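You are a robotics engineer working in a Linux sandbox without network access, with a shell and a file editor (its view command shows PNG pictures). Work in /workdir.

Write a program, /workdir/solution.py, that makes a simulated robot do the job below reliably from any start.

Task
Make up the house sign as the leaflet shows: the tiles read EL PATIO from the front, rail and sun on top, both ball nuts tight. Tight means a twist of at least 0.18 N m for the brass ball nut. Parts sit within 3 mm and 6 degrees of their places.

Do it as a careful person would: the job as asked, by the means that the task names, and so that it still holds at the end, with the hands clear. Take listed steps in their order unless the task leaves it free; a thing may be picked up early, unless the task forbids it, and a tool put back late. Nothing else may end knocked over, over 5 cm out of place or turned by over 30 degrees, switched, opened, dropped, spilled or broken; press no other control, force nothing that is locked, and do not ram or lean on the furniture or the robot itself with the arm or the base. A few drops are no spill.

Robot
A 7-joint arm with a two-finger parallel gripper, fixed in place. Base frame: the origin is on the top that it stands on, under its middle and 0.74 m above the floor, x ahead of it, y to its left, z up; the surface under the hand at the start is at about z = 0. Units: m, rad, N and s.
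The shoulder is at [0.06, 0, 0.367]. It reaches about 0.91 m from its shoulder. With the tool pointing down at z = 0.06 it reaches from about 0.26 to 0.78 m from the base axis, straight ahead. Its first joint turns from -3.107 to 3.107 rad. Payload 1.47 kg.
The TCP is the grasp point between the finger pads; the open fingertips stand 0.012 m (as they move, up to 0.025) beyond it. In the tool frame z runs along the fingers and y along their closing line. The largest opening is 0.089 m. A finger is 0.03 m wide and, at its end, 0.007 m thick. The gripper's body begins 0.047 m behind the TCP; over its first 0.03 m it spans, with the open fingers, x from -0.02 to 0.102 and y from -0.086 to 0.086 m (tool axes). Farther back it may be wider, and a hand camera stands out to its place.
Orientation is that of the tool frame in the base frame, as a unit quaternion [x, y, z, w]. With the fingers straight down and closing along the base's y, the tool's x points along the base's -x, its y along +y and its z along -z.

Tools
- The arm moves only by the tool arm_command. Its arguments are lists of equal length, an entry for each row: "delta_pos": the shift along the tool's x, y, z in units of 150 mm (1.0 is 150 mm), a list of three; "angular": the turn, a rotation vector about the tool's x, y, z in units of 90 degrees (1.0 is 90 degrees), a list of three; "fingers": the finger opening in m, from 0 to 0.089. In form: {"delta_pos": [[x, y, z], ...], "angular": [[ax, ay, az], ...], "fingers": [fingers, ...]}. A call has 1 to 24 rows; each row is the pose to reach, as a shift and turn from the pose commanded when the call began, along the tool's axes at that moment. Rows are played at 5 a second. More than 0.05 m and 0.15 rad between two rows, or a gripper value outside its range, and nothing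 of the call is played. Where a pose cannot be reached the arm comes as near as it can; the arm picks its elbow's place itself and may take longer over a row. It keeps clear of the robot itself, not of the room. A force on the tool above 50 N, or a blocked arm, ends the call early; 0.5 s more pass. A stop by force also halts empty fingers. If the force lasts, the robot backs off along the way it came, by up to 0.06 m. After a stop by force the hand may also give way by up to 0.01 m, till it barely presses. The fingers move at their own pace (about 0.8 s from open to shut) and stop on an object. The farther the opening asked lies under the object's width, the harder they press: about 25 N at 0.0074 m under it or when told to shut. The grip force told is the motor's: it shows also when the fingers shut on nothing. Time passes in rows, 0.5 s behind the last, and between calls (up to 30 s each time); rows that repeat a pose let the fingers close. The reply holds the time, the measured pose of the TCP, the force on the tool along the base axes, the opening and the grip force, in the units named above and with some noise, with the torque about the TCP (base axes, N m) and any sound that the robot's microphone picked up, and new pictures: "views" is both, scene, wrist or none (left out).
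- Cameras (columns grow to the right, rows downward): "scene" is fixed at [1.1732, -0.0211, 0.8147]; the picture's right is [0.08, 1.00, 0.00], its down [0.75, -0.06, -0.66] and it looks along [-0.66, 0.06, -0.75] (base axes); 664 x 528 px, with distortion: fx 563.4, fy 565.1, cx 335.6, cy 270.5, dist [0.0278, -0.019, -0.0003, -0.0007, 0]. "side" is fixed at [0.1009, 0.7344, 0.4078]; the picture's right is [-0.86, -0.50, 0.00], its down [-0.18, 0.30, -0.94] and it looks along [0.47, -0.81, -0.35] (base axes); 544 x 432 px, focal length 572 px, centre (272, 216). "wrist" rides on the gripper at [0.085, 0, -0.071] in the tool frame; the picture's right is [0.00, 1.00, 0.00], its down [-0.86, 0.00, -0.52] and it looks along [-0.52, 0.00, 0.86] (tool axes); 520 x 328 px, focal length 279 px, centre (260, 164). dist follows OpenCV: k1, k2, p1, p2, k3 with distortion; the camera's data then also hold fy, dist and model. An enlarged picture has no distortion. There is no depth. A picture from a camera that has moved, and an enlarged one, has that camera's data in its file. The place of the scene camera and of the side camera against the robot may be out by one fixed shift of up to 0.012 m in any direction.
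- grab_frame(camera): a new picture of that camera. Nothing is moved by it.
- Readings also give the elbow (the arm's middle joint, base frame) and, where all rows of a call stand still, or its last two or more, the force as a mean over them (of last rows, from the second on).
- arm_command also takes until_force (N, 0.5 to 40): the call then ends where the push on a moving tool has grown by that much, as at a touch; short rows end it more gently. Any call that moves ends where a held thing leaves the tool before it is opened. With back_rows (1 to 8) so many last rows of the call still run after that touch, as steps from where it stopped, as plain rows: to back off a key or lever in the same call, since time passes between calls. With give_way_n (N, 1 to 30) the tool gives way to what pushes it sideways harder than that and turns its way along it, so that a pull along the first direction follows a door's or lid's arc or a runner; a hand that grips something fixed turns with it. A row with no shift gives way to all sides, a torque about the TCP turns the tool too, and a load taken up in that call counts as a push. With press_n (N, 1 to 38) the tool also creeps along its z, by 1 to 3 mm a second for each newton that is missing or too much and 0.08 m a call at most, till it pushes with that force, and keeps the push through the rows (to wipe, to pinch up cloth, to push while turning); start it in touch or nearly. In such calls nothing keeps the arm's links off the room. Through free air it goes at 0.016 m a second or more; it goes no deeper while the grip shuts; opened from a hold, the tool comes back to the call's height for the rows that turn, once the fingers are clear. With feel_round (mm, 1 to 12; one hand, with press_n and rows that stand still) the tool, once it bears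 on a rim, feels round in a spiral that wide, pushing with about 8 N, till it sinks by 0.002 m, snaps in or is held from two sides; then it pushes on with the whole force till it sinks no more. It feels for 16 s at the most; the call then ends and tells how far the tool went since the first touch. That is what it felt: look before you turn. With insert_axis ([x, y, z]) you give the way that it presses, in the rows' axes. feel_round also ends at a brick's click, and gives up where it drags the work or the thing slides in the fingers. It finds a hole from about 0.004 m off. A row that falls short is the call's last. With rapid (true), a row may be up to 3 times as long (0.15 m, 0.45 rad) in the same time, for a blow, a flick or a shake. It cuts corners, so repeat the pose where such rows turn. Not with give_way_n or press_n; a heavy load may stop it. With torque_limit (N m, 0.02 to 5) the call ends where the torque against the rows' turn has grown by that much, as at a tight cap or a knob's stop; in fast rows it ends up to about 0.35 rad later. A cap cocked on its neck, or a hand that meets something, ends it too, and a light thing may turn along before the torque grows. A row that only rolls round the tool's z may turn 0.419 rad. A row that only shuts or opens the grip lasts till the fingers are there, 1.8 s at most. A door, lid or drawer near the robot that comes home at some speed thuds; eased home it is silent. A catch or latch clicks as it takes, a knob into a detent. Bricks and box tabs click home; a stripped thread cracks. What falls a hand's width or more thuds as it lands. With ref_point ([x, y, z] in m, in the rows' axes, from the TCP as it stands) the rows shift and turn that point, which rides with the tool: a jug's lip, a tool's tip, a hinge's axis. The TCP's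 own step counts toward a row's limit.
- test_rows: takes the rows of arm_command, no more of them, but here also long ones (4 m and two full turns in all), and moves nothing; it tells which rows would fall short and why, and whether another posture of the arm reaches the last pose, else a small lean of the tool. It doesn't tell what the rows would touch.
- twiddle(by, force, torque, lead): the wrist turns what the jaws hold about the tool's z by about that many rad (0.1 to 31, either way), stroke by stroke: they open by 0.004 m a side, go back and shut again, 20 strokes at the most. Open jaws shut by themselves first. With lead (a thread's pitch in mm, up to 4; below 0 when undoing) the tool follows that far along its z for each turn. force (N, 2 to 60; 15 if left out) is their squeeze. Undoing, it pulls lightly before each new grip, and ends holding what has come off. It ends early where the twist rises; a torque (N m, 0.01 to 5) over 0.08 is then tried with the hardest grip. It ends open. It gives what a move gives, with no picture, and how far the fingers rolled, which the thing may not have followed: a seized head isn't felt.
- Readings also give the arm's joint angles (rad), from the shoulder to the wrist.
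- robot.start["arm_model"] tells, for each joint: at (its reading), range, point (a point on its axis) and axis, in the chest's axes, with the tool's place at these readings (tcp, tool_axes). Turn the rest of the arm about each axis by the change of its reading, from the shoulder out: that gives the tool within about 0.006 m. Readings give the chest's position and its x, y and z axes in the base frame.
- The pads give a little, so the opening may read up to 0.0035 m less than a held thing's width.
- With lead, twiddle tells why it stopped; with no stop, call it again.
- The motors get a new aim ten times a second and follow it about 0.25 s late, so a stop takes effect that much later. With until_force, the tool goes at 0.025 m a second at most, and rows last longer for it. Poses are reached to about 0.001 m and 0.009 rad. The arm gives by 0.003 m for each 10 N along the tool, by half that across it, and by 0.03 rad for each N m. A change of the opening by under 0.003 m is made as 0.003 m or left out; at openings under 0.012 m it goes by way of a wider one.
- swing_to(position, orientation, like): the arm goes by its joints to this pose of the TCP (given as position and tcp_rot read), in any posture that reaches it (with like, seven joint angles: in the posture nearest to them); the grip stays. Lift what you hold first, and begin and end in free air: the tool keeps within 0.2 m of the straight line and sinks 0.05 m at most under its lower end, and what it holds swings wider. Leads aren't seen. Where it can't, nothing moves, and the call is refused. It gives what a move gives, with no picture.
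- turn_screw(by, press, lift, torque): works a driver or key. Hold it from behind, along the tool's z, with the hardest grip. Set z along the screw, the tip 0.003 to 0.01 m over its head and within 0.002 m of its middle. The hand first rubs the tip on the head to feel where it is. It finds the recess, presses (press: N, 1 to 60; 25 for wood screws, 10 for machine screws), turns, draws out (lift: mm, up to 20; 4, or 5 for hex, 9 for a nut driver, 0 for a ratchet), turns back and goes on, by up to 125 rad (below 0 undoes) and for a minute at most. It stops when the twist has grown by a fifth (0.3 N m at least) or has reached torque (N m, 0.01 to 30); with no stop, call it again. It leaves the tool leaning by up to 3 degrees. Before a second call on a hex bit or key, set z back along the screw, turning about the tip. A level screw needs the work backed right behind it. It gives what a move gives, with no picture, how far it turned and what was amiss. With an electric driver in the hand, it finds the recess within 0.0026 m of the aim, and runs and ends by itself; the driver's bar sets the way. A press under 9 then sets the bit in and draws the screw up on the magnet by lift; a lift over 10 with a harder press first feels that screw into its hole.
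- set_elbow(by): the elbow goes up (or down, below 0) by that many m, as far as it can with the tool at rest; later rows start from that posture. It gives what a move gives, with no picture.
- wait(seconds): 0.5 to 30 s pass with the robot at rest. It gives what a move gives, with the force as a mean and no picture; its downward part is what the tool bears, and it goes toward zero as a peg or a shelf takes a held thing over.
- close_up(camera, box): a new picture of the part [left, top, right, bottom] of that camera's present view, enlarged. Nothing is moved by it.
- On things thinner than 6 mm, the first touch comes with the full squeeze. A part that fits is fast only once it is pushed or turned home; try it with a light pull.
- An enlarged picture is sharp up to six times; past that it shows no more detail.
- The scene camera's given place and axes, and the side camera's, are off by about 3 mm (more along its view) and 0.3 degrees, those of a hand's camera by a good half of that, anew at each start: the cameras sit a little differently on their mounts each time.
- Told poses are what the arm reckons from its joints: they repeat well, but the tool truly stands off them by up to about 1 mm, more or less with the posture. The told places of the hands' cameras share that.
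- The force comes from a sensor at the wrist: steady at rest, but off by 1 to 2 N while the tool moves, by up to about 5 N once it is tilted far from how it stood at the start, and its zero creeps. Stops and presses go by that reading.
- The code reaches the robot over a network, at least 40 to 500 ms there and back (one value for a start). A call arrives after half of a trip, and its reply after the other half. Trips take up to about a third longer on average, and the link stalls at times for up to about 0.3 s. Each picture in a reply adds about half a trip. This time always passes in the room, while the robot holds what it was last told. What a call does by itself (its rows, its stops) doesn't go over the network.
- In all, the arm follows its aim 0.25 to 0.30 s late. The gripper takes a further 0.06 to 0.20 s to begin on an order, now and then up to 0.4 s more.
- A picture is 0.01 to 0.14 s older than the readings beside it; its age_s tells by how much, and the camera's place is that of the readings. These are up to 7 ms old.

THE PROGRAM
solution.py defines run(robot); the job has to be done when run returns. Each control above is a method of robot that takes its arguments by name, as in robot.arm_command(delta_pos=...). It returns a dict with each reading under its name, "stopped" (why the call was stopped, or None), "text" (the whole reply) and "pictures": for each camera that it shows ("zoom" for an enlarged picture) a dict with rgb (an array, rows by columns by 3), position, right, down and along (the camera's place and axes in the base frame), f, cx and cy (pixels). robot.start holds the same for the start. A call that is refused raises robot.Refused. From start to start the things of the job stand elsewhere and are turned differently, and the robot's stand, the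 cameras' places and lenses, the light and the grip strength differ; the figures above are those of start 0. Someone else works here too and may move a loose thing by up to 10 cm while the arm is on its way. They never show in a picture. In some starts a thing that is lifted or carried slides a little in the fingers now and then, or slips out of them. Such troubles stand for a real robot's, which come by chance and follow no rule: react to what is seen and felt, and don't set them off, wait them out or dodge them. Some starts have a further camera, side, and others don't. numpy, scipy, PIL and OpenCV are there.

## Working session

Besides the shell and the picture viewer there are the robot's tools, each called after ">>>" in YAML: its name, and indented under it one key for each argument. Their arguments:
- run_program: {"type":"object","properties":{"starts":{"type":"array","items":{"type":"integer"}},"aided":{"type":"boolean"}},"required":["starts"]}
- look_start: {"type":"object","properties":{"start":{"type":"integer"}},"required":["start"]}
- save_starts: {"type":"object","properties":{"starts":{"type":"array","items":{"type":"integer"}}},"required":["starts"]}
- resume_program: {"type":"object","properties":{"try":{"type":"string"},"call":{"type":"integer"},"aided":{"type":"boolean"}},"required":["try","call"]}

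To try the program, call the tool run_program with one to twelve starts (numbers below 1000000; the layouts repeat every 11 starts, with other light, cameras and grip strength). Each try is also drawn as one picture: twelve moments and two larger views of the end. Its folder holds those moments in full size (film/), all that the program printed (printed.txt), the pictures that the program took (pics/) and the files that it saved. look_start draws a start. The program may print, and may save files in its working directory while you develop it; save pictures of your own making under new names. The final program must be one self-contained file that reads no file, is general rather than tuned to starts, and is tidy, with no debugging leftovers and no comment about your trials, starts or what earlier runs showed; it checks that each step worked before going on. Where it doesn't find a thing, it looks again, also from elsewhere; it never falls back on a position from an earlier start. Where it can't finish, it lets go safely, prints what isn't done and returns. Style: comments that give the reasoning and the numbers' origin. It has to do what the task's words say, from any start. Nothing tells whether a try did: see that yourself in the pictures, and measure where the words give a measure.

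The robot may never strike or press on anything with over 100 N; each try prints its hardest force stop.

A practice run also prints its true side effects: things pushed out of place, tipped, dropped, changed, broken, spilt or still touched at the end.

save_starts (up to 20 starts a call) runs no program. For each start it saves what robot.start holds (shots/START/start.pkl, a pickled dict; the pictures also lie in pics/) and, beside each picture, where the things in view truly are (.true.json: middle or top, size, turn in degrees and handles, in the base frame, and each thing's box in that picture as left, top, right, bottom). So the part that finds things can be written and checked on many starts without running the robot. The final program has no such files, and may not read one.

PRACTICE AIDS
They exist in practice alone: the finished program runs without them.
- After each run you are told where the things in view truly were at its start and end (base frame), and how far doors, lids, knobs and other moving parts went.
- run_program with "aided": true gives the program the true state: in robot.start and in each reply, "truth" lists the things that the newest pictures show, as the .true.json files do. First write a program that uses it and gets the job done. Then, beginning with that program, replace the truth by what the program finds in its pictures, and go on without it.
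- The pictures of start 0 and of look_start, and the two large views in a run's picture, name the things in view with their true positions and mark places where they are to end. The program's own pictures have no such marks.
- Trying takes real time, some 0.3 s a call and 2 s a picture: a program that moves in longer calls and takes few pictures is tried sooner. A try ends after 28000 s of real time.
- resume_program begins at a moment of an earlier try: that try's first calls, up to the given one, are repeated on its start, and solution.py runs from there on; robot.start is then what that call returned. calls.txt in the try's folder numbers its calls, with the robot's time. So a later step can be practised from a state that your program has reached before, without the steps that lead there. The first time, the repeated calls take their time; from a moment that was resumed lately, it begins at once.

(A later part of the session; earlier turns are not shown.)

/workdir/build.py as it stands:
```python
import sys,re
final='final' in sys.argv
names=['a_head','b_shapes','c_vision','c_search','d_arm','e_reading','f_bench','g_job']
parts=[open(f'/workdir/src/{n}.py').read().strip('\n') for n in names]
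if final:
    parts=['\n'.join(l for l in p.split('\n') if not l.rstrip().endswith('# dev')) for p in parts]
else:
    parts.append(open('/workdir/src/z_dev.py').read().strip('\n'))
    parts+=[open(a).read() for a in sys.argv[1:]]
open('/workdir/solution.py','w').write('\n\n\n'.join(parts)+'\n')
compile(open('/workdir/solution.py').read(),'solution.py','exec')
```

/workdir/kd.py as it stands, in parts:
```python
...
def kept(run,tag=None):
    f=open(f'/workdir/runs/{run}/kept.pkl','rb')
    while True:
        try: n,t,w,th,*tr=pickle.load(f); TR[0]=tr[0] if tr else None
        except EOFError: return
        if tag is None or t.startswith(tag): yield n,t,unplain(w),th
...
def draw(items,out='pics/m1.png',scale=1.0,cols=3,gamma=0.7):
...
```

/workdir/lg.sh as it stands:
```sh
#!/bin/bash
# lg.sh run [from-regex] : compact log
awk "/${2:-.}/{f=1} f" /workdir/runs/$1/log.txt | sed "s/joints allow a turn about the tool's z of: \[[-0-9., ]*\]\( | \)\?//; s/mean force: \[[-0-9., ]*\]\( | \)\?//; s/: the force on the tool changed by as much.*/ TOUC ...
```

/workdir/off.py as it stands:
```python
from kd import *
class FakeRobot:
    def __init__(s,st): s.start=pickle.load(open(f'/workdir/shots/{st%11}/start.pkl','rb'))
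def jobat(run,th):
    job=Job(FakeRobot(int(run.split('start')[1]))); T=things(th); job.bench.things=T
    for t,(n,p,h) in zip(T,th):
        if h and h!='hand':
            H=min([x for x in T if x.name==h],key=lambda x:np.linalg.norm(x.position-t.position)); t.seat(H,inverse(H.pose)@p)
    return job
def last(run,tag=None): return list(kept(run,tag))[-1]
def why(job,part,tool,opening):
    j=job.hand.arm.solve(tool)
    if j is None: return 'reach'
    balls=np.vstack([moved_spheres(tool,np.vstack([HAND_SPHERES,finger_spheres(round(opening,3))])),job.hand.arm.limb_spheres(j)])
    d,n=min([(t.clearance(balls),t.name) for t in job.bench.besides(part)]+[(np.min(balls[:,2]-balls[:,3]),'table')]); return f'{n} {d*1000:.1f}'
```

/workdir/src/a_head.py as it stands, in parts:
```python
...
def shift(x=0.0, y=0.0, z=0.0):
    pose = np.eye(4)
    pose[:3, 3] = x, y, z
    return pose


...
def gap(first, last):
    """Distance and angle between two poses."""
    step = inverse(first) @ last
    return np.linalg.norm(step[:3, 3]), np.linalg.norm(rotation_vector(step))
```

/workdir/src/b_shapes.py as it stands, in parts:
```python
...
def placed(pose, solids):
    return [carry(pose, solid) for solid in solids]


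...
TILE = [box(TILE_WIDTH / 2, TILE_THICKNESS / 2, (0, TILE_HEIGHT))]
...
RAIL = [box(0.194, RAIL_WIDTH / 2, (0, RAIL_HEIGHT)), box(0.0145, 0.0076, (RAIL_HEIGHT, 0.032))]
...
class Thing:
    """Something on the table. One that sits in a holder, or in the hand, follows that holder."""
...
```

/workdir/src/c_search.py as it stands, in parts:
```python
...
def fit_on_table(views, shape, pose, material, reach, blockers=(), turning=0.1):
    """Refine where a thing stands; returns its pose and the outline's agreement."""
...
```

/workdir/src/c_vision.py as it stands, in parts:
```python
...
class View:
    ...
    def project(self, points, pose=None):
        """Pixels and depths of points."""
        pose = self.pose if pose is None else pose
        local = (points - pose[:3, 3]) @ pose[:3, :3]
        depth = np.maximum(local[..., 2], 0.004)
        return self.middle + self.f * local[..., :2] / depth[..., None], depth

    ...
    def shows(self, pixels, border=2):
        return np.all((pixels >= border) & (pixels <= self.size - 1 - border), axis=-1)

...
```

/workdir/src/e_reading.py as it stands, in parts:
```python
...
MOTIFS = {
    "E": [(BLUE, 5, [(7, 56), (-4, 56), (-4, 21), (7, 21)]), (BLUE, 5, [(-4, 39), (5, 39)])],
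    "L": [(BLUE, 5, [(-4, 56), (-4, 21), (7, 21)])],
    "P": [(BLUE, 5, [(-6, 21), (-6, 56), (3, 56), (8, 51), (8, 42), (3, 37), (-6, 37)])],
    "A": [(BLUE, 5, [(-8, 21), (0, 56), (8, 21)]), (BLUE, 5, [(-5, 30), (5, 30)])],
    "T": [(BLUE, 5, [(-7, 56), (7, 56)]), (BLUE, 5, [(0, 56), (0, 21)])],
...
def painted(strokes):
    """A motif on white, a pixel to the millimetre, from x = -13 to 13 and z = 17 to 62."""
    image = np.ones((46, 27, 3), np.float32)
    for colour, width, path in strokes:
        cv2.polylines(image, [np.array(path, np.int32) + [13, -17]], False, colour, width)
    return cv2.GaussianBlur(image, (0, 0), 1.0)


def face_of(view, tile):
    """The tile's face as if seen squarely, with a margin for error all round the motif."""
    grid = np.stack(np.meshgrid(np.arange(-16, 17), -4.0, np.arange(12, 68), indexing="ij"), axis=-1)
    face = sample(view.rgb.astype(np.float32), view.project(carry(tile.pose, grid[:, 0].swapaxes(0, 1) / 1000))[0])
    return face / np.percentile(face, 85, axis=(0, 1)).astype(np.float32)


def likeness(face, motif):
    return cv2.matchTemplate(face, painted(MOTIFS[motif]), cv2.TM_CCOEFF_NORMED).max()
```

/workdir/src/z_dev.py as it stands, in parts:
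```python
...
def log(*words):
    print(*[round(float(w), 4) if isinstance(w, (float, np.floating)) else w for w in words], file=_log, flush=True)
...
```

```bash
cd /workdir && python3 build.py && cp -r src bak/src_015 && grep -n "measure\|sign \|twiddled\|Traceback" runs/014_start43/log.txt | cut -c1-100 | tail -50
```

```text
497:   TRUE OFF house sign leaflet [0.349, -0.357, 0.133] err [ 1.9 -3.5  0.5] yaw 137.0 137 tilt 0
499:measure T tile 1.0 [-0.4363  0.5893]
505:   TRUE OFF house sign leaflet [0.349, -0.357, 0.133] err [ 1.9 -3.5  0.5] yaw 137.0 137 tilt 0
508:measure I tile 1.0 [ 0.1022 -0.2021]
518:   TRUE OFF house sign leaflet [0.349, -0.357, 0.133] err [ 1.9 -3.5  0.5] yaw 137.0 137 tilt 0
553:measure I tile 1.0 [-0.3241  0.5333]
559:   TRUE OFF house sign leaflet [0.349, -0.357, 0.133] err [ 1.9 -3.5  0.5] yaw 137.0 137 tilt 0
562:measure O tile 0.8772 [-0.5164  0.1245]
572:   TRUE OFF house sign leaflet [0.349, -0.357, 0.133] err [ 1.9 -3.5  0.5] yaw 137.0 137 tilt 0
605:measure O tile 1.0 [-0.0271  0.4495]
611:   TRUE OFF house sign leaflet [0.349, -0.357, 0.133] err [ 1.9 -3.5  0.5] yaw 137.0 137 tilt 0
614:measure lemon tile 1.0 [ 0.8474 -0.3876]
624:   TRUE OFF house sign leaflet [0.349, -0.357, 0.133] err [ 1.9 -3.5  0.5] yaw 137.0 137 tilt 0
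658:measure lemon tile 1.0 [0.2201 0.4981]
683:   TRUE OFF house sign leaflet [0.349, -0.357, 0.133] err [ 1.9 -3.5  0.5] yaw 137.0 137 tilt 0
702:measure rail 0.4775 [-3.0178 -0.8934]
705:   TRUE OFF house sign leaflet [0.349, -0.357, 0.133] err [ 1.9 -3.5  0.5] yaw 137.0 137 tilt 0
707:measure rail 0.488 [ 0.0439 -1.0566]
713:   TRUE OFF house sign leaflet [0.349, -0.357, 0.133] err [ 1.9 -3.5  0.5] yaw 137.0 137 tilt 0
725:   TRUE OFF house sign leaflet [0.349, -0.357, 0.133] err [ 1.9 -3.5  0.5] yaw 137.0 137 tilt 0
734:   TRUE OFF house sign leaflet [0.349, -0.357, 0.133] err [ 1.9 -3.5  0.5] yaw 137.0 137 tilt 0
815:   TRUE OFF house sign leaflet [0.349, -0.357, 0.133] err [ 1.9 -3.5  0.5] yaw 137.0 137 tilt 0
817:measure nut 0.6725 [1.1761 0.1943]
826:twiddled [0.3083 0.9435 1.9723]
829:twiddled [0.3793 1.1555 4.1723]
832:twiddled [0.3789 0.8727 4.0723]
835:twiddled [0.1671 1.0851 4.0723]
842:   TRUE OFF house sign leaflet [0.349, -0.357, 0.133] err [ 1.9 -3.5  0.5] yaw 137.0 137 tilt 0
844:measure nut 0.9278 [-0.0525  0.1406]
905:measure nut 0.9013 [-0.9918 -0.058 ]
914:twiddled [0.0971 0.8709 4.0723]
917:twiddled [0.0973 1.0123 6.8723]
920:twiddled [1.158  1.0815 6.9723]
923:twiddled [0.8752 1.0819 7.0723]
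931:measure nut 0.8944 [-0.2758  0.412 ]
937:   TRUE OFF house sign leaflet [0.349, -0.357, 0.133] err [ 1.9 -3.5  0.5] yaw 137.0 137 tilt 0
957:   TRUE OFF house sign leaflet [0.349, -0.357, 0.133] err [ 1.9 -3.5  0.5] yaw 137.0 137 tilt 0
973:   TRUE OFF house sign leaflet [0.349, -0.357, 0.133] err [ 1.9 -3.5  0.5] yaw 137.0 137 tilt 0
975:measure sun 0.4886 [-0.8661  1.0167]
978:   TRUE OFF house sign leaflet [0.349, -0.357, 0.133] err [ 1.9 -3.5  0.5] yaw 137.0 137 tilt 0
980:sign P tile 0.7254
981:sign lemon tile 0.4478
982:sign E tile 0.8213
983:sign flower tile 0.715
984:sign L tile 0.866
988:sign T tile 0.8324
989:sign A tile 0.7841
990:sign O tile 0.811
991:sign lemon tile 0.4078
992:sign I tile 0.8371
```

>>> run_program:
  starts: [33,34,38,39,49,10]
  aided: true

```text
start 33: the program ran to its end; ended at 1024 s after 457 calls; force stops 0; side effects: none; picture: runs/015_start33/film.png
truly, at the start (base frame, m): lemon tile middle [0.787, -0.217, 0.05], turned 150.0 degrees; letter e tile middle [0.303, 0.238, 0.05], turned 147.0 degrees; letter l tile middle [0.854, -0.151, 0.05], turned 150.0 degrees; flower tile middle [0.276, 0.149, 0.05], turned 147.0 degrees; letter p tile middle [0.388, 0.185, 0.05], turned 147.0 degrees; letter a tile middle [0.811, -0.126, 0.05], turned 150.0 degrees; letter t tile middle [0.318, 0.122, 0.05], turned 147.0 degrees; letter i tile middle [0.744, -0.192, 0.05], turned 150.0 degrees; letter o tile middle [0.767, -0.101, 0.05], turned 150.0 degrees; lemon tile middle [0.345, 0.211, 0.05], turned 147.0 degrees; top rail middle [0.509, 0.161, 0.016], turned 134.0 degrees; sun crest middle [0.368, -0.041, 0.044], turned 107.0 degrees; brass ball nut middle [0.575, -0.337, 0.022], turned 173.0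 degrees; brass ball nut middle [0.221, 0.114, 0.022], turned 166.0 degrees; crest stand middle [0.368, -0.041, 0.013], turned 107.0 degrees; house sign leaflet middle [0.276, -0.248, 0.133], turned 134.0 degrees
truly, at the end (base frame, m): lemon tile middle [0.394, 0.101, 0.06], turned 135.0 degrees; letter e tile middle [0.611, -0.116, 0.06], turned 135.0 degrees; letter l tile middle [0.584, -0.089, 0.06], turned 135.0 degrees; flower tile middle [0.557, -0.061, 0.06], turned 135.0 degrees; letter p tile middle [0.53, -0.034, 0.06], turned 135.0 degrees; letter a tile middle [0.503, -0.007, 0.06], turned 135.0 degrees; letter t tile middle [0.475, 0.02, 0.06], turned 135.0 degrees; letter i tile middle [0.448, 0.047, 0.06], turned 135.0 degrees; letter o tile middle [0.421, 0.075, 0.06], turned 135.0 degrees; lemon tile middle [0.639, -0.143, 0.06], turned 135.0 degrees; top rail middle [0.516, -0.021, 0.105], turned 135.0 degrees; sun crest middle [0.516, -0.021, 0.139], turned 135.0 degrees; brass ball nut middle [0.66, -0.165, 0.128], turned -69.0 degrees; brass ball nut middle [0.372, 0.123, 0.128], turned -74.0 degrees; crest stand middle [0.368, -0.04, 0.013], turned 107.0 degrees; tile stand middle [0.321, 0.174, 0.013], turned 147.0 degrees
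The sign is made up.
real 714 cpu 17 calls 457

start 34: the program ran to its end; ended at 1244 s after 480 calls; force stops 0; side effects: none; picture: runs/015_start34/film.png
truly, at the start (base frame, m): lemon tile middle [0.675, -0.263, 0.05], turned 132.0 degrees; letter e tile middle [0.215, 0.362, 0.05], turned 167.0 degrees; letter l tile middle [0.759, -0.221, 0.05], turned 132.0 degrees; flower tile middle [0.219, 0.268, 0.05], turned 167.0 degrees; letter p tile middle [0.312, 0.339, 0.05], turned 167.0 degrees; letter a tile middle [0.725, -0.184, 0.05], turned 132.0 degrees; letter t tile middle [0.267, 0.257, 0.05], turned 167.0 degrees; letter i tile middle [0.641, -0.226, 0.05], turned 132.0 degrees; letter o tile middle [0.691, -0.147, 0.05], turned 132.0 degrees; lemon tile middle [0.264, 0.35, 0.05], turned 167.0 degrees; top rail middle [0.611, 0.118, 0.016], turned 139.0 degrees; sun crest middle [0.372, -0.031, 0.044], turned 121.0 degrees; brass ball nut middle [0.595, -0.258, 0.022], turned 147.0 degrees; brass ball nut middle [0.184, 0.087, 0.022], turned 130.0 degrees; tile stand middle [0.253, 0.306, 0.013], turned 167.0 degrees
truly, at the end (base frame, m): lemon tile middle [0.359, 0.136, 0.06], turned 135.0 degrees; letter e tile middle [0.576, -0.081, 0.06], turned 135.0 degrees; letter l tile middle [0.548, -0.054, 0.06], turned 135.0 degrees; flower tile middle [0.522, -0.027, 0.06], turned 135.0 degrees; letter p tile middle [0.494, 0.001, 0.06], turned 135.0 degrees; letter a tile middle [0.467, 0.028, 0.06], turned 135.0 degrees; letter t tile middle [0.44, 0.055, 0.06], turned 135.0 degrees; letter i tile middle [0.413, 0.082, 0.06], turned 135.0 degrees; letter o tile middle [0.386, 0.109, 0.06], turned 135.0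 degrees; lemon tile middle [0.603, -0.108, 0.06], turned 135.0 degrees; top rail middle [0.48, 0.014, 0.105], turned 135.0 degrees; sun crest middle [0.48, 0.014, 0.139], turned 135.0 degrees; brass ball nut middle [0.625, -0.13, 0.128], turned -101.0 degrees; brass ball nut middle [0.337, 0.158, 0.128], turned -109.0 degrees; crest stand middle [0.372, -0.031, 0.013], turned 121.0 degrees; tile stand middle [0.253, 0.306, 0.013], turned 167.0 degrees
The nut is tried again: the fingers missed it.
The sign is made up.
real 880 cpu 20 calls 480

start 38: the program ran to its end; ended at 1151 s after 526 calls; force stops 0; side effects: none; picture: runs/015_start38/film.png
truly, at the start (base frame, m): lemon tile middle [0.719, -0.29, 0.05], turned 102.0 degrees; letter e tile middle [0.306, 0.172, 0.05], turned 148.0 degrees; letter l tile middle [0.812, -0.295, 0.05], turned 102.0 degrees; flower tile middle [0.28, 0.082, 0.05], turned 148.0 degrees; letter p tile middle [0.391, 0.119, 0.05], turned 148.0 degrees; letter a tile middle [0.802, -0.246, 0.05], turned 102.0 degrees; letter t tile middle [0.323, 0.056, 0.05], turned 148.0 degrees; letter i tile middle [0.708, -0.241, 0.05], turned 102.0 degrees; letter o tile middle [0.791, -0.198, 0.05], turned 102.0 degrees; lemon tile middle [0.349, 0.146, 0.05], turned 148.0 degrees; top rail middle [0.555, 0.056, 0.016], turned -49.0 degrees; sun crest middle [0.397, -0.088, 0.044], turned 143.0 degrees; brass ball nut middle [0.628, -0.358, 0.022], turned 133.0 degrees; brass ball nut middle [0.253, -0.082, 0.022], turned 132.0 degrees; crest stand middle [0.397, -0.088, 0.013], turned 143.0 degrees; tile stand middle [0.325, 0.107, 0.013], turned 148.0 degrees
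truly, at the end (base frame, m): lemon tile middle [0.394, 0.03, 0.06], turned 135.0 degrees; letter e tile middle [0.611, -0.187, 0.06], turned 135.0 degrees; letter l tile middle [0.584, -0.16, 0.06], turned 135.0 degrees; flower tile middle [0.557, -0.133, 0.06], turned 135.0 degrees; letter p tile middle [0.529, -0.105, 0.06], turned 135.0 degrees; letter a tile middle [0.503, -0.079, 0.06], turned 135.0 degrees; letter t tile middle [0.475, -0.052, 0.06], turned 135.0 degrees; letter i tile middle [0.448, -0.024, 0.06], turned 135.0 degrees; letter o tile middle [0.42, 0.004, 0.06], turned 135.0 degrees; lemon tile middle [0.638, -0.214, 0.06], turned 135.0 degrees; top rail middle [0.516, -0.093, 0.105], turned -45.0 degrees; sun crest middle [0.516, -0.093, 0.139], turned 135.0 degrees; brass ball nut middle [0.66, -0.236, 0.129], turned -108.0 degrees; brass ball nut middle [0.372, 0.052, 0.128], turned -105.0 degrees; crest stand middle [0.397, -0.088, 0.013], turned 143.0 degrees; tile stand middle [0.324, 0.105, 0.013], turned 148.0 degrees
The rail is tried again: it slipped.
The sign is made up.
real 882 cpu 38 calls 526

start 39: the program ran to its end; ended at 1095 s after 456 calls; force stops 0; side effects: none; picture: runs/015_start39/film.png
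truly, at the start (base frame, m): lemon tile middle [0.72, -0.393, 0.05], turned 162.0 degrees; letter e tile middle [0.303, 0.247, 0.05], turned 112.0 degrees; letter l tile middle [0.773, -0.315, 0.05], turned 162.0 degrees; flower tile middle [0.229, 0.19, 0.05], turned 112.0 degrees; letter p tile middle [0.34, 0.154, 0.05], turned 112.0 degrees; letter a tile middle [0.725, -0.3, 0.05], turned 162.0 degrees; letter t tile middle [0.247, 0.144, 0.05], turned 112.0 degrees; letter i tile middle [0.673, -0.377, 0.05], turned 162.0 degrees; letter o tile middle [0.678, -0.284, 0.05], turned 162.0 degrees; lemon tile middle [0.321, 0.2, 0.05], turned 112.0 degrees; top rail middle [0.564, -0.026, 0.016], turned -32.0 degrees; sun crest middle [0.229, -0.069, 0.044], turned 163.0 degrees; brass ball nut middle [0.596, -0.422, 0.022], turned 57.0 degrees; brass ball nut middle [0.204, 0.082, 0.022], turned 130.0 degrees; tile stand middle [0.28, 0.184, 0.013], turned 112.0 degrees; crest stand middle [0.229, -0.069, 0.013], turned 163.0 degrees
truly, at the end (base frame, m): lemon tile middle [0.359, -0.005, 0.06], turned 135.0 degrees; letter e tile middle [0.576, -0.222, 0.06], turned 135.0 degrees; letter l tile middle [0.549, -0.195, 0.06], turned 135.0 degrees; flower tile middle [0.521, -0.168, 0.06], turned 135.0 degrees; letter p tile middle [0.494, -0.141, 0.06], turned 135.0 degrees; letter a tile middle [0.467, -0.114, 0.06], turned 135.0 degrees; letter t tile middle [0.44, -0.086, 0.06], turned 135.0 degrees; letter i tile middle [0.413, -0.06, 0.06], turned 135.0 degrees; letter o tile middle [0.386, -0.032, 0.06], turned 135.0 degrees; lemon tile middle [0.603, -0.249, 0.06], turned 135.0 degrees; top rail middle [0.48, -0.128, 0.105], turned -45.0 degrees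; sun crest middle [0.48, -0.127, 0.139], turned 135.0 degrees; brass ball nut middle [0.625, -0.271, 0.129], turned -179.0 degrees; brass ball nut middle [0.337, 0.017, 0.128], turned 11.0 degrees; crest stand middle [0.229, -0.069, 0.013], turned 163.0 degrees; tile stand middle [0.279, 0.184, 0.013], turned 112.0 degrees
The sign is made up.
real 800 cpu 19 calls 456

start 49: the program ran to its end; ended at 1259 s after 500 calls; force stops 0; side effects: none; picture: runs/015_start49/film.png
truly, at the start (base frame, m): lemon tile middle [0.719, -0.29, 0.05], turned 102.0 degrees; letter e tile middle [0.306, 0.172, 0.05], turned 148.0 degrees; letter l tile middle [0.812, -0.295, 0.05], turned 102.0 degrees; flower tile middle [0.28, 0.082, 0.05], turned 148.0 degrees; letter p tile middle [0.391, 0.119, 0.05], turned 148.0 degrees; letter a tile middle [0.802, -0.246, 0.05], turned 102.0 degrees; letter t tile middle [0.323, 0.056, 0.05], turned 148.0 degrees; letter i tile middle [0.708, -0.241, 0.05], turned 102.0 degrees; letter o tile middle [0.791, -0.198, 0.05], turned 102.0 degrees; lemon tile middle [0.349, 0.146, 0.05], turned 148.0 degrees; top rail middle [0.555, 0.056, 0.016], turned -49.0 degrees; sun crest middle [0.397, -0.088, 0.044], turned 143.0 degrees; brass ball nut middle [0.628, -0.358, 0.022], turned 133.0 degrees; brass ball nut middle [0.253, -0.082, 0.022], turned 132.0 degrees; crest stand middle [0.397, -0.088, 0.013], turned 143.0 degrees; tile stand middle [0.325, 0.107, 0.013], turned 148.0 degrees
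truly, at the end (base frame, m): lemon tile middle [0.394, 0.03, 0.06], turned 135.0 degrees; letter e tile middle [0.611, -0.187, 0.06], turned 135.0 degrees; letter l tile middle [0.584, -0.159, 0.06], turned 135.0 degrees; flower tile middle [0.557, -0.133, 0.06], turned 135.0 degrees; letter p tile middle [0.53, -0.105, 0.06], turned 135.0 degrees; letter a tile middle [0.503, -0.078, 0.06], turned 135.0 degrees; letter t tile middle [0.476, -0.051, 0.06], turned 135.0 degrees; letter i tile middle [0.448, -0.024, 0.06], turned 135.0 degrees; letter o tile middle [0.421, 0.003, 0.06], turned 135.0 degrees; lemon tile middle [0.638, -0.214, 0.06], turned 135.0 degrees; top rail middle [0.517, -0.092, 0.105], turned -45.0 degrees; sun crest middle [0.517, -0.092, 0.139], turned 135.0 degrees; brass ball nut middle [0.66, -0.236, 0.128], turned -110.0 degrees; brass ball nut middle [0.372, 0.052, 0.128], turned -107.0 degrees; tile stand middle [0.757, -0.256, 0.013], turned 102.0 degrees; crest stand middle [0.397, -0.088, 0.013], turned 143.0 degrees
Stopped: the lemon tile cannot be read in its place. Not done: the last check.
real 917 cpu 37 calls 500

start 10: the program ran to its end; ended at 539 s after 345 calls; force stops 0; side effects: none; picture: runs/015_start10/film.png
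truly, at the start (base frame, m): lemon tile middle [0.751, -0.325, 0.05], turned 151.0 degrees; letter e tile middle [0.246, 0.235, 0.05], turned 158.0 degrees; letter l tile middle [0.816, -0.259, 0.05], turned 151.0 degrees; flower tile middle [0.235, 0.143, 0.05], turned 158.0 degrees; letter p tile middle [0.339, 0.198, 0.05], turned 158.0 degrees; letter a tile middle [0.773, -0.235, 0.05], turned 151.0 degrees; letter t tile middle [0.282, 0.124, 0.05], turned 158.0 degrees; letter i tile middle [0.707, -0.301, 0.05], turned 151.0 degrees; letter o tile middle [0.729, -0.21, 0.05], turned 151.0 degrees; lemon tile middle [0.292, 0.217, 0.05], turned 158.0 degrees; top rail middle [0.68, -0.043, 0.016], turned -46.0 degrees; sun crest middle [0.254, -0.085, 0.044], turned 135.0 degrees; brass ball nut middle [0.538, -0.341, 0.022], turned 118.0 degrees; brass ball nut middle [0.333, -0.024, 0.022], turned 153.0 degrees; crest stand middle [0.254, -0.085, 0.013], turned 135.0 degrees; tile stand middle [0.275, 0.175, 0.013], turned 158.0 degrees
truly, at the end (base frame, m): lemon tile middle [0.394, 0.03, 0.06], turned 135.0 degrees; letter e tile middle [0.611, -0.187, 0.06], turned 135.0 degrees; letter l tile middle [0.584, -0.159, 0.06], turned 135.0 degrees; flower tile middle [0.557, -0.133, 0.06], turned 135.0 degrees; letter p tile middle [0.53, -0.106, 0.06], turned 135.0 degrees; letter a tile middle [0.502, -0.078, 0.06], turned 135.0 degrees; letter t tile middle [0.476, -0.051, 0.06], turned 135.0 degrees; letter i tile middle [0.449, -0.024, 0.06], turned 135.0 degrees; letter o tile middle [0.421, 0.003, 0.06], turned 135.0 degrees; lemon tile middle [0.638, -0.214, 0.06], turned 135.0 degrees; top rail middle [0.516, -0.091, 0.105], turned -45.0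 degrees; sun crest middle [0.254, -0.085, 0.044], turned 135.0 degrees; brass ball nut middle [0.538, -0.341, 0.022], turned 118.0 degrees; brass ball nut middle [0.333, -0.024, 0.022], turned 153.0 degrees; house sign leaflet middle [0.349, -0.357, 0.133], turned 137.0 degrees; crest stand middle [0.254, -0.085, 0.013], turned 135.0 degrees
Stopped: the rail is not seen in its place. Not done: rail, nut, nut, sun.
real 431 cpu 14 calls 345
```

```bash
cd /workdir && grep -h "^sign\|^measure rail\|^measure sun\|^measure nut" runs/015_start*/log.txt runs/014_start43/log.txt | awk '{k=$1" "$2; a[k]=a[k]" "($1=="sign"?sprintf("%.2f",$4):sprintf("%.2f",$3)"("sprintf("%.1f",sqrt(substr($0,index($0,"[")+1)^2))")")} END{for(k in a) print k,a[k]}'; ./lg.sh 015_start34 'grip nut' 200 | grep -v "OFF house" | awk '/grip nut/{n++} n>=1' | grep -v '^travel' | sed -E 's/ M \[[^]]*\]//; s/ q \[[^]]*\]//' | awk '/grip nut/{c++} c<=3' | tail -75 | head -60
```

```text
sign T  0.77 0.87 0.84 0.83 0.83
measure rail  0.53(2.9) 0.39(0.3) 0.58(0.3) 0.51(0.9) 0.41(1.8) 0.52(2.3) 0.71(0.2) 0.48(3.0) 0.49(0.0)
sign I  0.80 0.83 0.79 0.85 0.84
measure sun  0.67(1.1) 0.52(0.3) 0.65(0.7) 0.58(0.2) 0.57(1.3) 0.49(0.9)
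sign flower  0.68 0.76 0.74 0.70 0.71
sign L  0.82 0.88 0.87 0.86 0.85 0.87
sign A  0.73 0.80 0.80 0.75 0.78
sign O  0.73 0.83 0.82 0.81 0.81
sign P  0.67 0.78 0.75 0.72 0.68 0.73
measure nut  0.94(1.2) 0.90(0.5) 0.99(1.9) 0.64(0.7) 0.74(1.1) 0.93(0.3) 0.98(1.6) 0.99(0.2) 0.94(1.1) 0.88(0.5) 0.98(1.3) 0.58(0.3) 0.64(1.4) 0.91(0.3) 0.86(2.1) 0.97(0.8) 0.99(1.3) 0.74(0.8) 1.00(2.6) 0.93(0.4) 0.67(1.2) 0.93(0.1) 0.90(1.0) 0.89(0.3)
sign E  0.78 0.86 0.84 0.81 0.82
sign lemon  0.43 0.44 0.48 0.44 0.46 0.51 0.44 0.45 0.39 0.45 0.41
measure nut 0.9331 [-0.3051  0.0027]
grip nut [ 3.0939 -0.     -0.5455] [0.0009 0.     0.0316] 0.028 [0.3363 0.1582 0.114 ]
  [418] arm_c t968.6 n2  [0.6232, -0.1302, 0.2545] F [-0.4, -0.7, -0.3] o 0.0888 
  [419] swing t971.3 n0  [0.2209, 0.0863, 0.1352] F [0.1, -0.7, -0.1] o 0.0888 
refine nut 0.9729 [0.184  0.0866 0.    ] -2.3192
  [422] arm_c t975.3 n2  [0.221, 0.0863, 0.1351] F [-0.2, -0.8, -0.1] o 0.0421 
  [423] arm_c t976.5 n1  [0.2223, 0.0847, 0.1349] F [-0.1, -0.4, -0.2] o 0.0421 
  [424] arm_c t981.8 n11 {'until_force': 6} [0.1857, 0.0864, 0.0316] F [-0.3, -0.6, 0.2] o 0.0421 
  [425] arm_c t983.6 n2  [0.1855, 0.0862, 0.0318] F [-0.1, -1.3, 2.8] o 0.0273 
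   TRUE HELD brass ball nut [0.184, 0.086, 0.022] err [ 0.2  0.3 -0.4] yaw 130.0 -2 tilt 0
  [428] arm_c t987.6 n5  [0.1912, 0.0858, 0.0499] F [-0.4, -1.0, -0.9] o 0.0273 
  [429] arm_c t989.6 n5  [0.2221, 0.0846, 0.1354] F [0.0, -0.5, -0.9] o 0.0273 
  [430] swing t992.7 n0  [0.3352, 0.1592, 0.256] F [-0.1, -0.6, -1.1] o 0.0273 
   TRUE HELD brass ball nut [0.337, 0.158, 0.246] err [-0.4  0.4 -0.1] yaw -93.0 135 tilt 0
  [433] arm_c t999.5 n9 {'until_force': 4} [0.3346, 0.1597, 0.1652] F [0.3, -0.8, -0.9] o 0.0273 
attempt [0. 0. 0.]
  [434] arm_c t1005.0 n24 {'until_force': 4} [0.3352, 0.1598, 0.1449] F [-0.5, -0.3, 0.1] o 0.0273 stopped in row 23 TOUCH
feel nut [ 0.2691 -0.2475 -0.7048] [-0.8  0.5  1. ]
  [435] arm_c t1006.8 n2  [0.3352, 0.1598, 0.1449] F [-0.4, -0.5, 0.0] o 0.0421 
  [436] arm_c t1008.5 n4  [0.3082, 0.1865, 0.2479] F [0.1, -0.8, -0.2] o 0.0421 
  [437] arm_c t1010.7 n2  [0.3085, 0.1863, 0.2475] F [0.2, -0.5, -0.2] o 0.0888 
measure nut 0.9814 [1.6221 0.3179]
  [440] swing t1014.6 n0  [0.3363, 0.1583, 0.2018] F [0.1, -0.7, -0.3] o 0.0888 
  [441] arm_c t1016.6 n2  [0.3362, 0.1582, 0.2016] F [0.1, -0.8, -0.4] o 0.0421 
  [442] arm_c t1019.6 n5 {'until_force': 6} [0.3358, 0.1581, 0.1517] F [0.1, -0.8, -0.3] o 0.0421 
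  [443] twidd t1084.7 n0 {'by': 31.0, 'lead': 1.0, 'torque': 0.25} [0.3361, 0.1582, 0.1496] F [0.2, -0.5, -0.4] o 0.0413 
     TEXT fingers rolled: 20.42 | strokes: 7
twiddled [ 0.1226 -0.1579  2.1723]
  [444] twidd t1147.1 n0 {'by': 31.0, 'lead': 1.0, 'torque': 0.25} [0.3367, 0.1588, 0.1469] F [0.1, -0.7, -0.2] o 0.0413 
     TEXT fingers rolled: 15.708 | strokes: 6
twiddled [0.1217 0.6907 4.8723]
  [445] twidd t1171.0 n0 {'by': 31.0, 'lead': 1.0, 'torque': 0.25} [0.336, 0.1584, 0.1465] F [0.1, -0.5, -0.2] o 0.0413 the tw
     TEXT fingers rolled: 1.868 | strokes: 3 | stopped: the twist at the wrist rose to the torque asked for
twiddled [ 0.3347 -0.0869  5.2723]
  [446] twidd t1183.2 n0 {'by': 31.0, 'lead': 1.0, 'torque': 0.25} [0.336, 0.1584, 0.1464] F [0.4, -0.6, -0.4] o 0.0413 the twi
     TEXT fingers rolled: 0.017 | strokes: 2 | stopped: the twist at the wrist rose to the torque asked for
twiddled [ 0.3347 -0.0869  5.3723]
  [447] arm_c t1184.6 n2  [0.336, 0.1584, 0.1464] F [0.3, -0.6, -0.3] o 0.0413 
  [448] arm_c t1186.4 n4  [0.3351, 0.1579, 0.2546] F [0.4, -0.8, 0.0] o 0.0413 
  [449] arm_c t1188.3 n2  [0.3354, 0.1576, 0.2545] F [0.3, -0.4, 0.0] o 0.0888 
measure nut 0.9879 [-0.2063 -0.2587]
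grip sun [0.     3.1416 0.    ] [-0.     -0.      0.0447] 0.006 [0.4807 0.0141 0.107 ]
  [452] arm_c t1191.8 n2  [0.3354, 0.1576, 0.2545] F [0.4, -0.5, 0.0] o 0.0888 
  [453] swing t1193.6 n0  [0.3718, -0.0312, 0.1659] F [0.4, -0.3, -0.2] o 0.0888 
refine sun stand 0.9787 [ 0.3725 -0.0309  0.    ] 120.9357
  [456] arm_c t1197.8 n2  [0.3721, -0.0309, 0.1662] F [0.7, -0.5, 0.0] o 0.0235 
  [457] arm_c t1199.0 n1  [0.3721, -0.0309, 0.1662] F [0.7, -0.5, 0.2] o 0.0235 
  [458] arm_c t1204.4 n11 {'until_force': 6} [0.3721, -0.0312, 0.0565] F [0.3, -0.8, -0.4] o 0.0235 
  [459] arm_c t1206.2 n2  [0.372, -0.0312, 0.0564] F [0.3, -0.7, -0.4] o 0.0059 
   TRUE HELD sun crest [0.372, -0.031, 0.044] err [-0.1 -0.1 -0.6] yaw 121.0 121 tilt 0
  [462] arm_c t1210.2 n5  [0.3721, -0.0309, 0.0764] F [-0.1, -0.7, -0.7] o 0.0059 
  [463] arm_c t1212.2 n5  [0.3722, -0.031, 0.1669] F [0.4, -0.8, -0.9] o 0.0059 
  [464] swing t1214.0 n0  [0.4805, 0.0141, 0.2622] F [0.6, -0.5, -0.7] o 0.0059 
   TRUE HELD sun crest [0.48, 0.014, 0.249] err [-0.2  0.6 -0.1] yaw 135.0 135 tilt 0
  [467] arm_c t1220.4 n9 {'until_force': 4} [0.4805, 0.0144, 0.1771] F [0.5, -0.8, -1.0] o 0.0059 
attempt [-0.  0.  0.]
  [468] arm_c t1226.1 n24 {'until_force': 4} [0.4803, 0.0141, 0.1533] F [0.2, -0.5, -0.8] o 0.0059 
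  [469] arm_c t1228.1 n8 {'until_force': 4} [0.4803, 0.0141, 0.1515] F [0.1, -0.8, 0.0] o 0.0059 stopped in row 5 TOUCH
feel sun [0.3095 0.3367 0.0005] [-0.4  0.   1. ]
  [470] arm_c t1229.7 n2  [0.4803, 0.0141, 0.1514] F [0.3, -0.8, 0.0] o 0.024 
```

```bash
cd /workdir && ./lg.sh 015_start38 'grip rail' 200 | grep -v "OFF house" | grep -v '^travel' | sed -E 's/ M \[[^]]*\]//; s/ q \[[^]]*\]//' | awk '/grip nut/{exit} 1' | head -70; grep -c refused runs/015*/log.txt; grep -h refused runs/015*/log.txt | cut -c1-300 | head -3
```

```text
grip rail [0.     3.1416 0.    ] [-0.    -0.     0.029] 0.022 [ 0.5161 -0.0924  0.089 ]
  [361] arm_c t582.6 n2  [0.3927, 0.0301, 0.1903] F [0.3, -0.5, -0.4] o 0.0888 
  [362] swing t585.2 n0  [0.6151, 0.1147, 0.2284] F [0.0, -0.3, -0.3] o 0.0888 
refine rail 0.793 [0.555 0.056 0.   ] 130.6283
  [365] arm_c t588.0 n2  [0.615, 0.1144, 0.2283] F [0.0, -0.2, -0.1] o 0.0417 
  [366] swing t590.6 n0  [0.5548, 0.0563, 0.1387] F [0.3, -0.1, -0.2] o 0.0417 
  [367] arm_c t595.6 n11 {'until_force': 6} [0.5555, 0.0563, 0.0291] F [0.0, -0.4, -0.2] o 0.0417 
  [368] arm_c t597.2 n2  [0.5545, 0.0563, 0.0292] F [1.1, -0.8, 0.3] o 0.0219 
   TRUE HELD top rail [0.554, 0.056, 0.016] err [0.2 0.6 0.1] yaw -49.0 131 tilt 0
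  [371] arm_c t599.9 n5  [0.5553, 0.0565, 0.0489] F [0.3, 0.0, -0.3] o 0.0147 
  [372] arm_c t600.9 n5 {'until_force': 3} [0.5552, 0.0564, 0.0489] F [-0.2, 0.1, -0.4] o 0.0147 stopped in row 2 TOUCH
  [373] arm_c t602.5 n2  [0.5552, 0.0564, 0.0489] F [0.3, -0.1, -0.5] o 0.0417 
  [374] arm_c t603.9 n4  [0.5551, 0.0564, 0.1394] F [0.0, -0.3, -0.6] o 0.0417 
  [375] arm_c t605.5 n2  [0.5553, 0.0564, 0.1393] F [-0.2, -0.4, -0.5] o 0.0888 
  [376] swing t607.3 n0  [0.6765, 0.0549, 0.2718] F [0.0, -0.2, -0.2] o 0.0888 
again rail 0.9568 [0.553 0.06 ] 132.0
  [379] swing t610.4 n0  [0.6139, 0.1203, 0.2285] F [0.2, 0.0, -0.4] o 0.0888 
   TRUE OFF top rail [0.554, 0.056, 0.016] err [-3.7  1.9  0. ] yaw -49.0 132 tilt 0
  [382] swing t615.7 n0  [0.4917, 0.0006, 0.2278] F [0.2, -0.1, 0.0] o 0.0888 
   TRUE OFF top rail [0.554, 0.056, 0.016] err [-3.7  1.9  0. ] yaw -49.0 132 tilt 0
settle rail [0.81 0.44 0.44] [0.5542 0.056  0.016 ] [0. 0. 1.]
grip rail [0.     3.1416 0.    ] [-0.    -0.     0.029] 0.022 [ 0.5161 -0.0924  0.089 ]
  [385] arm_c t618.1 n2  [0.4919, 0.0007, 0.2278] F [0.3, 0.0, -0.1] o 0.0888 
  [386] swing t622.3 n0  [0.6154, 0.1159, 0.2287] F [0.0, -0.2, -0.2] o 0.0888 
refine rail 0.8469 [0.5547 0.0564 0.    ] 130.9287
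  [389] arm_c t625.0 n2  [0.6153, 0.1158, 0.2286] F [0.0, -0.3, -0.1] o 0.0417 
  [390] swing t627.6 n0  [0.5544, 0.0562, 0.1393] F [0.0, 0.0, -0.1] o 0.0417 
  [391] arm_c t632.7 n11 {'until_force': 6} [0.5549, 0.0564, 0.0286] F [0.1, -0.2, 0.1] o 0.0417 
  [392] arm_c t634.1 n2  [0.5549, 0.0563, 0.0286] F [-0.4, -0.9, 0.7] o 0.0219 
   TRUE HELD top rail [0.554, 0.056, 0.016] err [-0.2  0.9  0. ] yaw -49.0 131 tilt 0
  [395] arm_c t636.8 n5  [0.5547, 0.0562, 0.0488] F [0.3, 0.1, -4.0] o 0.0219 
  [396] arm_c t638.4 n5  [0.5539, 0.0561, 0.1382] F [-0.4, -0.6, -4.6] o 0.0219 
  [397] swing t639.9 n0  [0.5162, -0.0927, 0.2279] F [0.3, -0.3, -4.3] o 0.0219 
   TRUE HELD top rail [0.515, -0.092, 0.215] err [-1.   0.3 -0.2] yaw -45.0 135 tilt 0
  [400] arm_c t644.2 n7 {'until_force': 4} [0.5159, -0.0923, 0.1624] F [0.0, -0.2, -4.6] o 0.0219 
attempt [-0.  0.  0.]
  [401] arm_c t649.6 n24 {'until_force': 4} [0.5162, -0.0922, 0.1386] F [1.0, -0.3, -4.2] o 0.0219 
  [402] arm_c t654.9 n24 {'until_force': 4} [0.5163, -0.0925, 0.1177] F [0.3, -0.1, -3.3] o 0.0219 stopped in row 24 TOUCH
feel rail [-0.1743 -0.0037  0.0998] [0.3 0.1 1.3]
  [403] arm_c t656.3 n2  [0.5163, -0.0925, 0.1176] F [-0.5, -0.5, 0.2] o 0.0417 
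  [404] arm_c t657.7 n4  [0.5158, -0.0926, 0.2274] F [-0.1, -0.6, -0.5] o 0.0417 
  [405] arm_c t659.3 n2  [0.5159, -0.0929, 0.2273] F [0.0, -0.2, -0.5] o 0.0888 
  [406] swing t661.8 n0  [0.5773, -0.0324, 0.3178] F [-0.2, -0.3, -0.1] o 0.0888 
measure rail 0.4069 [-1.7776 -0.4382]
runs/015_start10/log.txt:0
runs/015_start33/log.txt:0
runs/015_start34/log.txt:0
runs/015_start38/log.txt:0
runs/015_start39/log.txt:0
runs/015_start49/log.txt:0
```

```bash
cd /workdir && ./lg.sh 015_start34 'grip nut' 200 | grep -v "OFF house" | grep -v '^travel' | sed -E 's/ M \[[^]]*\]//; s/ q \[[^]]*\]//' | head -32; cat > t_a.py <<'E'
from off import *
it=[]
for run in ('015_start10','015_start38','014_start43'):
    for n,t,(v,p),th in kept(run,'placed rail'):
        it.append((v,placed(p,RAIL),[],run))
draw(it,scale=1.0,cols=2)
E
python3 t_a.py
```

```text
grip nut [3.1416 0.     0.    ] [0.     0.     0.0318] 0.028 [ 0.6251 -0.13    0.114 ]
  [362] arm_c t701.5 n2  [0.5409, 0.0744, 0.3165] F [0.2, -0.9, 0.0] o 0.0888 
  [363] swing t704.2 n0  [0.5971, -0.2578, 0.1414] F [0.1, -0.6, -0.1] o 0.0888 
refine nut 0.9886 [ 0.5955 -0.258   0.    ] -1.17
  [366] arm_c t709.1 n2  [0.5969, -0.2588, 0.1415] F [0.3, -0.9, 0.0] o 0.0421 
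  [367] arm_c t710.2 n1  [0.5957, -0.2587, 0.1411] F [0.1, -0.5, 0.1] o 0.0421 
  [368] arm_c t715.6 n11 {'until_force': 6} [0.5952, -0.2578, 0.032] F [0.0, -0.5, 0.2] o 0.0421 
  [369] arm_c t717.8 n2  [0.5952, -0.2577, 0.0318] F [0.0, -0.7, 0.1] o 0.0 
  [370] arm_c t719.8 n2  [0.5952, -0.2577, 0.0317] F [0.0, -0.6, 0.2] o 0.0421 
  [371] arm_c t721.5 n4  [0.595, -0.2578, 0.1419] F [0.4, -0.4, -0.2] o 0.0421 
  [372] arm_c t723.5 n2  [0.5953, -0.2578, 0.1418] F [0.4, -0.4, 0.1] o 0.0888 
  [373] swing t725.9 n0  [0.6563, -0.3633, 0.2712] F [0.3, -0.7, 0.5] o 0.0888 
   TRUE OFF brass ball nut [0.523, -0.242, 0.022] err [-72.8  14.5   0.5] yaw 144.0 -1 tilt 0
again nut 0.9512 [ 0.524 -0.244] 0.0
  [378] swing t733.0 n0  [0.555, -0.212, 0.1652] F [0.2, -0.8, 0.2] o 0.0888 
  [381] swing t739.1 n0  [0.5127, -0.2865, 0.1649] F [-0.1, -0.9, 0.2] o 0.0888 
settle nut [0.91 0.12 0.21 0.1  0.11 0.09 0.2  0.15 0.13 0.22 0.24 0.25 0.31 0.28 0.25 0.25 0.3  0.27] [ 0.523  -0.2422  0.0215] [0. 0. 1.]
grip nut [3.1416 0.     0.    ] [0.     0.     0.0318] 0.028 [ 0.6251 -0.13    0.114 ]
  [384] arm_c t743.9 n2  [0.5127, -0.2863, 0.1648] F [-0.1, -0.9, 0.3] o 0.0888 
  [385] swing t747.1 n0  [0.5232, -0.2428, 0.1421] F [0.0, -1.2, 0.2] o 0.0888 
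refine nut 0.9885 [ 0.5233 -0.2421  0.    ] 2.5523
  [388] arm_c t751.1 n2  [0.523, -0.2426, 0.1419] F [0.2, -1.2, 0.0] o 0.0424 
  [389] arm_c t752.3 n1  [0.5231, -0.2415, 0.1419] F [0.3, -0.8, -0.2] o 0.0424 
  [390] arm_c t757.7 n11 {'until_force': 6} [0.5233, -0.2424, 0.032] F [0.2, -0.8, 0.1] o 0.0424 
  [391] arm_c t759.5 n2  [0.5231, -0.2423, 0.0321] F [0.1, -0.8, 0.7] o 0.0275 
   TRUE HELD brass ball nut [0.523, -0.243, 0.022] err [-0.1  0.7 -0.4] yaw 144.0 3 tilt 0
  [394] arm_c t763.5 n5  [0.5228, -0.2419, 0.0518] F [0.1, -0.5, -0.8] o 0.0275 
  [395] arm_c t765.5 n5  [0.5225, -0.2418, 0.142] F [0.2, -0.4, -0.8] o 0.0275 
  [396] swing t769.0 n0  [0.6257, -0.1301, 0.2557] F [0.2, -0.7, -1.0] o 0.0275 
   TRUE HELD brass ball nut [0.625, -0.13, 0.245] err [ 0.5 -0.2  0.1] yaw -83.0 135 tilt 0
  [399] arm_c t775.7 n9 {'until_force': 4} [0.6243, -0.1302, 0.1657] F [-0.3, -0.9, -0.6] o 0.0275 
attempt [0. 0. 0.]
```

View /workdir/pics/m1.png

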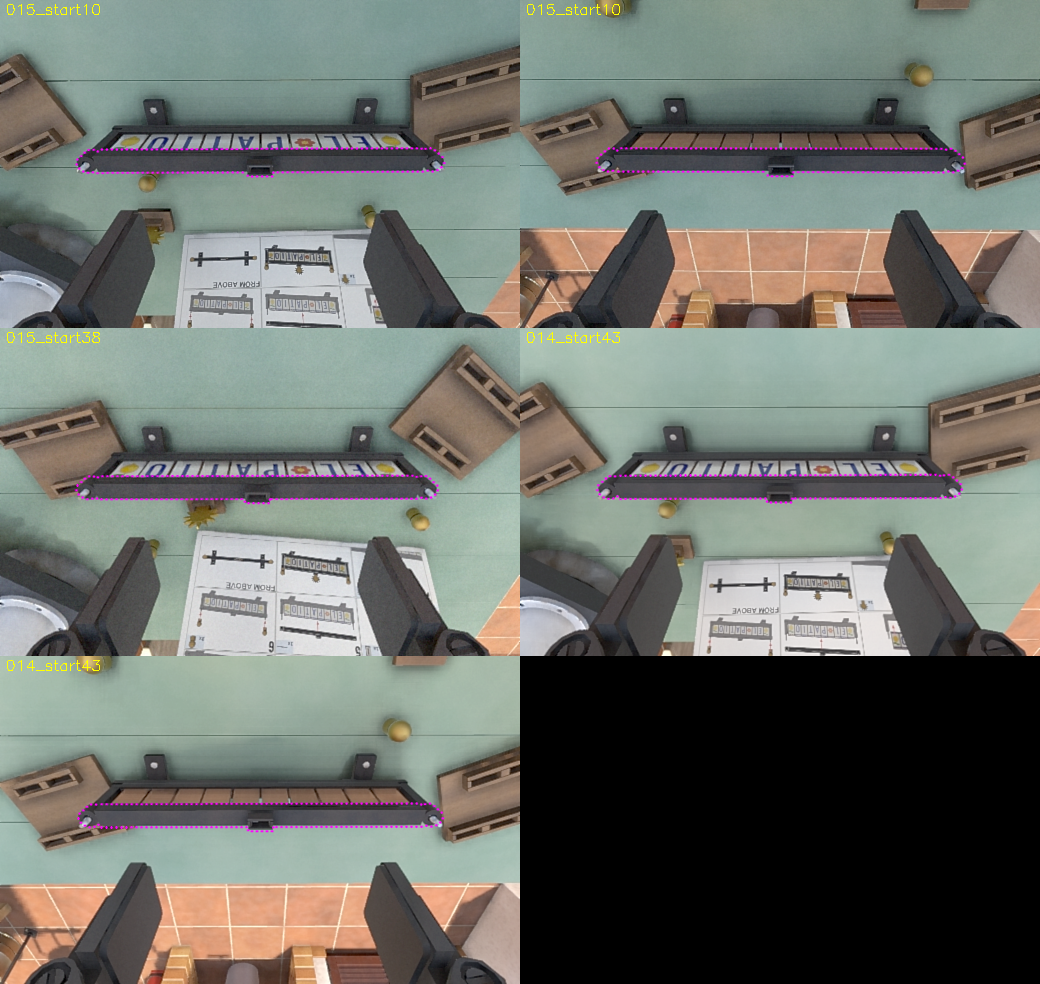

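```bash
cd /workdir && cat > t_a.py <<'E'
from off import *
import glob
runs=[r[5:] for r in sorted(glob.glob('runs/01[345]*'))]
def dusky(r,g,b): return 1.3*(1-r)
def dusky2(r,g,b): return -np.log(r)
def dusky3(r,g,b): return -np.log(np.maximum(r,g))
rows=[]
for run in runs:
    for n,t,(v,p),th in kept(run,'placed rail'):
        o=run[4:]
        for m in (iron,sombre,dusky,dusky2,dusky3):
            q,a=fit_on_table([v],RAIL,p,m,0.005,turning=0.01); o+=f' | {a:.2f} {gap(p,q)[0]*1000:.1f}'
            if m is dusky2:
                o+=' ('+' '.join(f'{fit_on_table([v],RAIL,w@p,m,0.005,turning=0.01)[1]:.2f}' for w in (shift(z=0.017),shift(0.015,0.015),shift(z=-0.03)))+')'
        print(o)
F=[];G=[]
for run in runs[-7:]:
    for n,t,v,th in kept(run,'final'):
        for name,p,h in th:
            if name in('lemon tile','flower tile'):
                T=Thing(name,TILE,p); 
                if v.shows(v.project(T.middle)[0],30): F.append(face_of(v,T)); print(name,[f'{m}{likeness(F[-1],m):.2f}' for m in MOTIFS if likeness(F[-1],m)>0.25])
    for n,t,f,th in kept(run,'face'):
        if likeness(f,'lemon')>0.45: G.append(f)
print(np.round([likeness(f,'lemon') for f in G],2))
def row(F): return np.hstack([f[::-1] for f in F[:14]]+[np.ones((56,33,3))]*(14-len(F[:14])))
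im=np.vstack([row(F),row(G),row([np.pad(painted(MOTIFS[m]),((5,5),(3,3),(0,0)),constant_values=1) for m in ('lemon','flower')])])
cv2.imwrite('pics/m1.png',cv2.resize((np.clip(im,0,1.2)*210).astype(np.uint8)[...,::-1],None,fx=3,fy=3,interpolation=cv2.INTER_CUBIC))
E
python3 t_a.py
```

```text
start33 | 0.44 0.2 | 0.29 0.8 | 0.61 0.9 | 0.56 1.7 (0.00 0.00 0.44) | 0.55 1.6
start35 | 0.42 2.4 | 0.36 2.8 | 0.61 1.6 | 0.61 2.8 (0.00 0.00 0.23) | 0.61 2.8
start36 | 0.42 1.7 | 0.38 2.3 | 0.71 1.4 | 0.71 2.1 (0.00 0.00 0.27) | 0.69 2.1
start39 | 0.46 1.3 | 0.41 2.2 | 0.59 1.5 | 0.62 2.1 (0.00 0.00 0.38) | 0.62 2.1
start40 | 0.50 2.7 | 0.37 1.7 | 0.78 1.1 | 0.66 1.4 (0.00 0.00 0.29) | 0.66 1.4
start41 | 0.63 1.2 | 0.30 0.7 | 0.71 1.1 | 0.73 1.5 (0.00 0.00 0.40) | 0.73 1.5
start42 | 0.61 1.6 | 0.27 1.4 | 0.66 1.3 | 0.63 2.0 (0.14 0.00 0.41) | 0.63 2.0
start43 | 0.53 1.1 | 0.27 2.3 | 0.72 1.6 | 0.68 1.2 (0.00 0.00 0.28) | 0.68 1.2
start48 | 0.46 2.5 | 0.38 2.0 | 0.67 1.2 | 0.68 2.0 (0.00 0.00 0.35) | 0.68 2.0
start43 | 0.48 3.1 | 0.72 0.7 | 0.75 0.4 | 0.58 0.6 (0.00 0.25 0.33) | 0.61 0.6
start43 | 0.49 1.1 | 0.30 2.3 | 0.77 1.4 | 0.65 1.4 (0.10 0.00 0.32) | 0.65 1.4
start10 | 0.53 3.3 | 0.78 0.9 | 0.83 0.9 | 0.80 0.9 (0.06 0.31 0.42) | 0.80 0.9
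start10 | 0.39 0.3 | 0.34 1.3 | 0.79 1.2 | 0.70 1.7 (0.10 0.00 0.32) | 0.70 1.7
start33 | 0.58 1.7 | 0.68 1.1 | 0.72 1.1 | 0.70 1.1 (0.08 0.29 0.28) | 0.70 1.1
start34 | 0.51 1.1 | 0.53 1.1 | 0.70 0.2 | 0.66 0.1 (0.00 0.23 0.28) | 0.63 0.1
start38 | 0.41 1.8 | 0.56 1.4 | 0.62 0.9 | 0.63 1.7 (0.00 0.24 0.32) | 0.63 1.7
start39 | 0.52 2.6 | 0.60 0.5 | 0.67 0.4 | 0.63 0.4 (0.00 0.25 0.35) | 0.63 0.4
start49 | 0.71 1.0 | 0.62 0.7 | 0.70 0.7 | 0.69 0.7 (0.00 0.32 0.33) | 0.69 0.7
lemon tile ['E0.26', 'lemon0.45']
flower tile ['flower0.71']
lemon tile ['E0.25', 'lemon0.41']
lemon tile ['lemon0.43']
flower tile ['T0.27', 'flower0.68']
lemon tile ['lemon0.44', 'flower0.29']
lemon tile ['E0.27', 'lemon0.48', 'flower0.26']
flower tile ['A0.27', 'flower0.76']
lemon tile ['lemon0.44']
lemon tile ['E0.26', 'lemon0.46']
flower tile ['L0.26', 'A0.26', 'flower0.74']
lemon tile ['lemon0.51', 'flower0.31']
lemon tile ['E0.26', 'lemon0.44']
flower tile ['flower0.70']
lemon tile ['lemon0.45']
lemon tile ['lemon0.39']
flower tile ['flower0.66']
[0.72 0.73 0.72 0.72 0.71 0.71 0.73 0.72 0.72 0.72 0.71 0.73 0.71 0.71]
```

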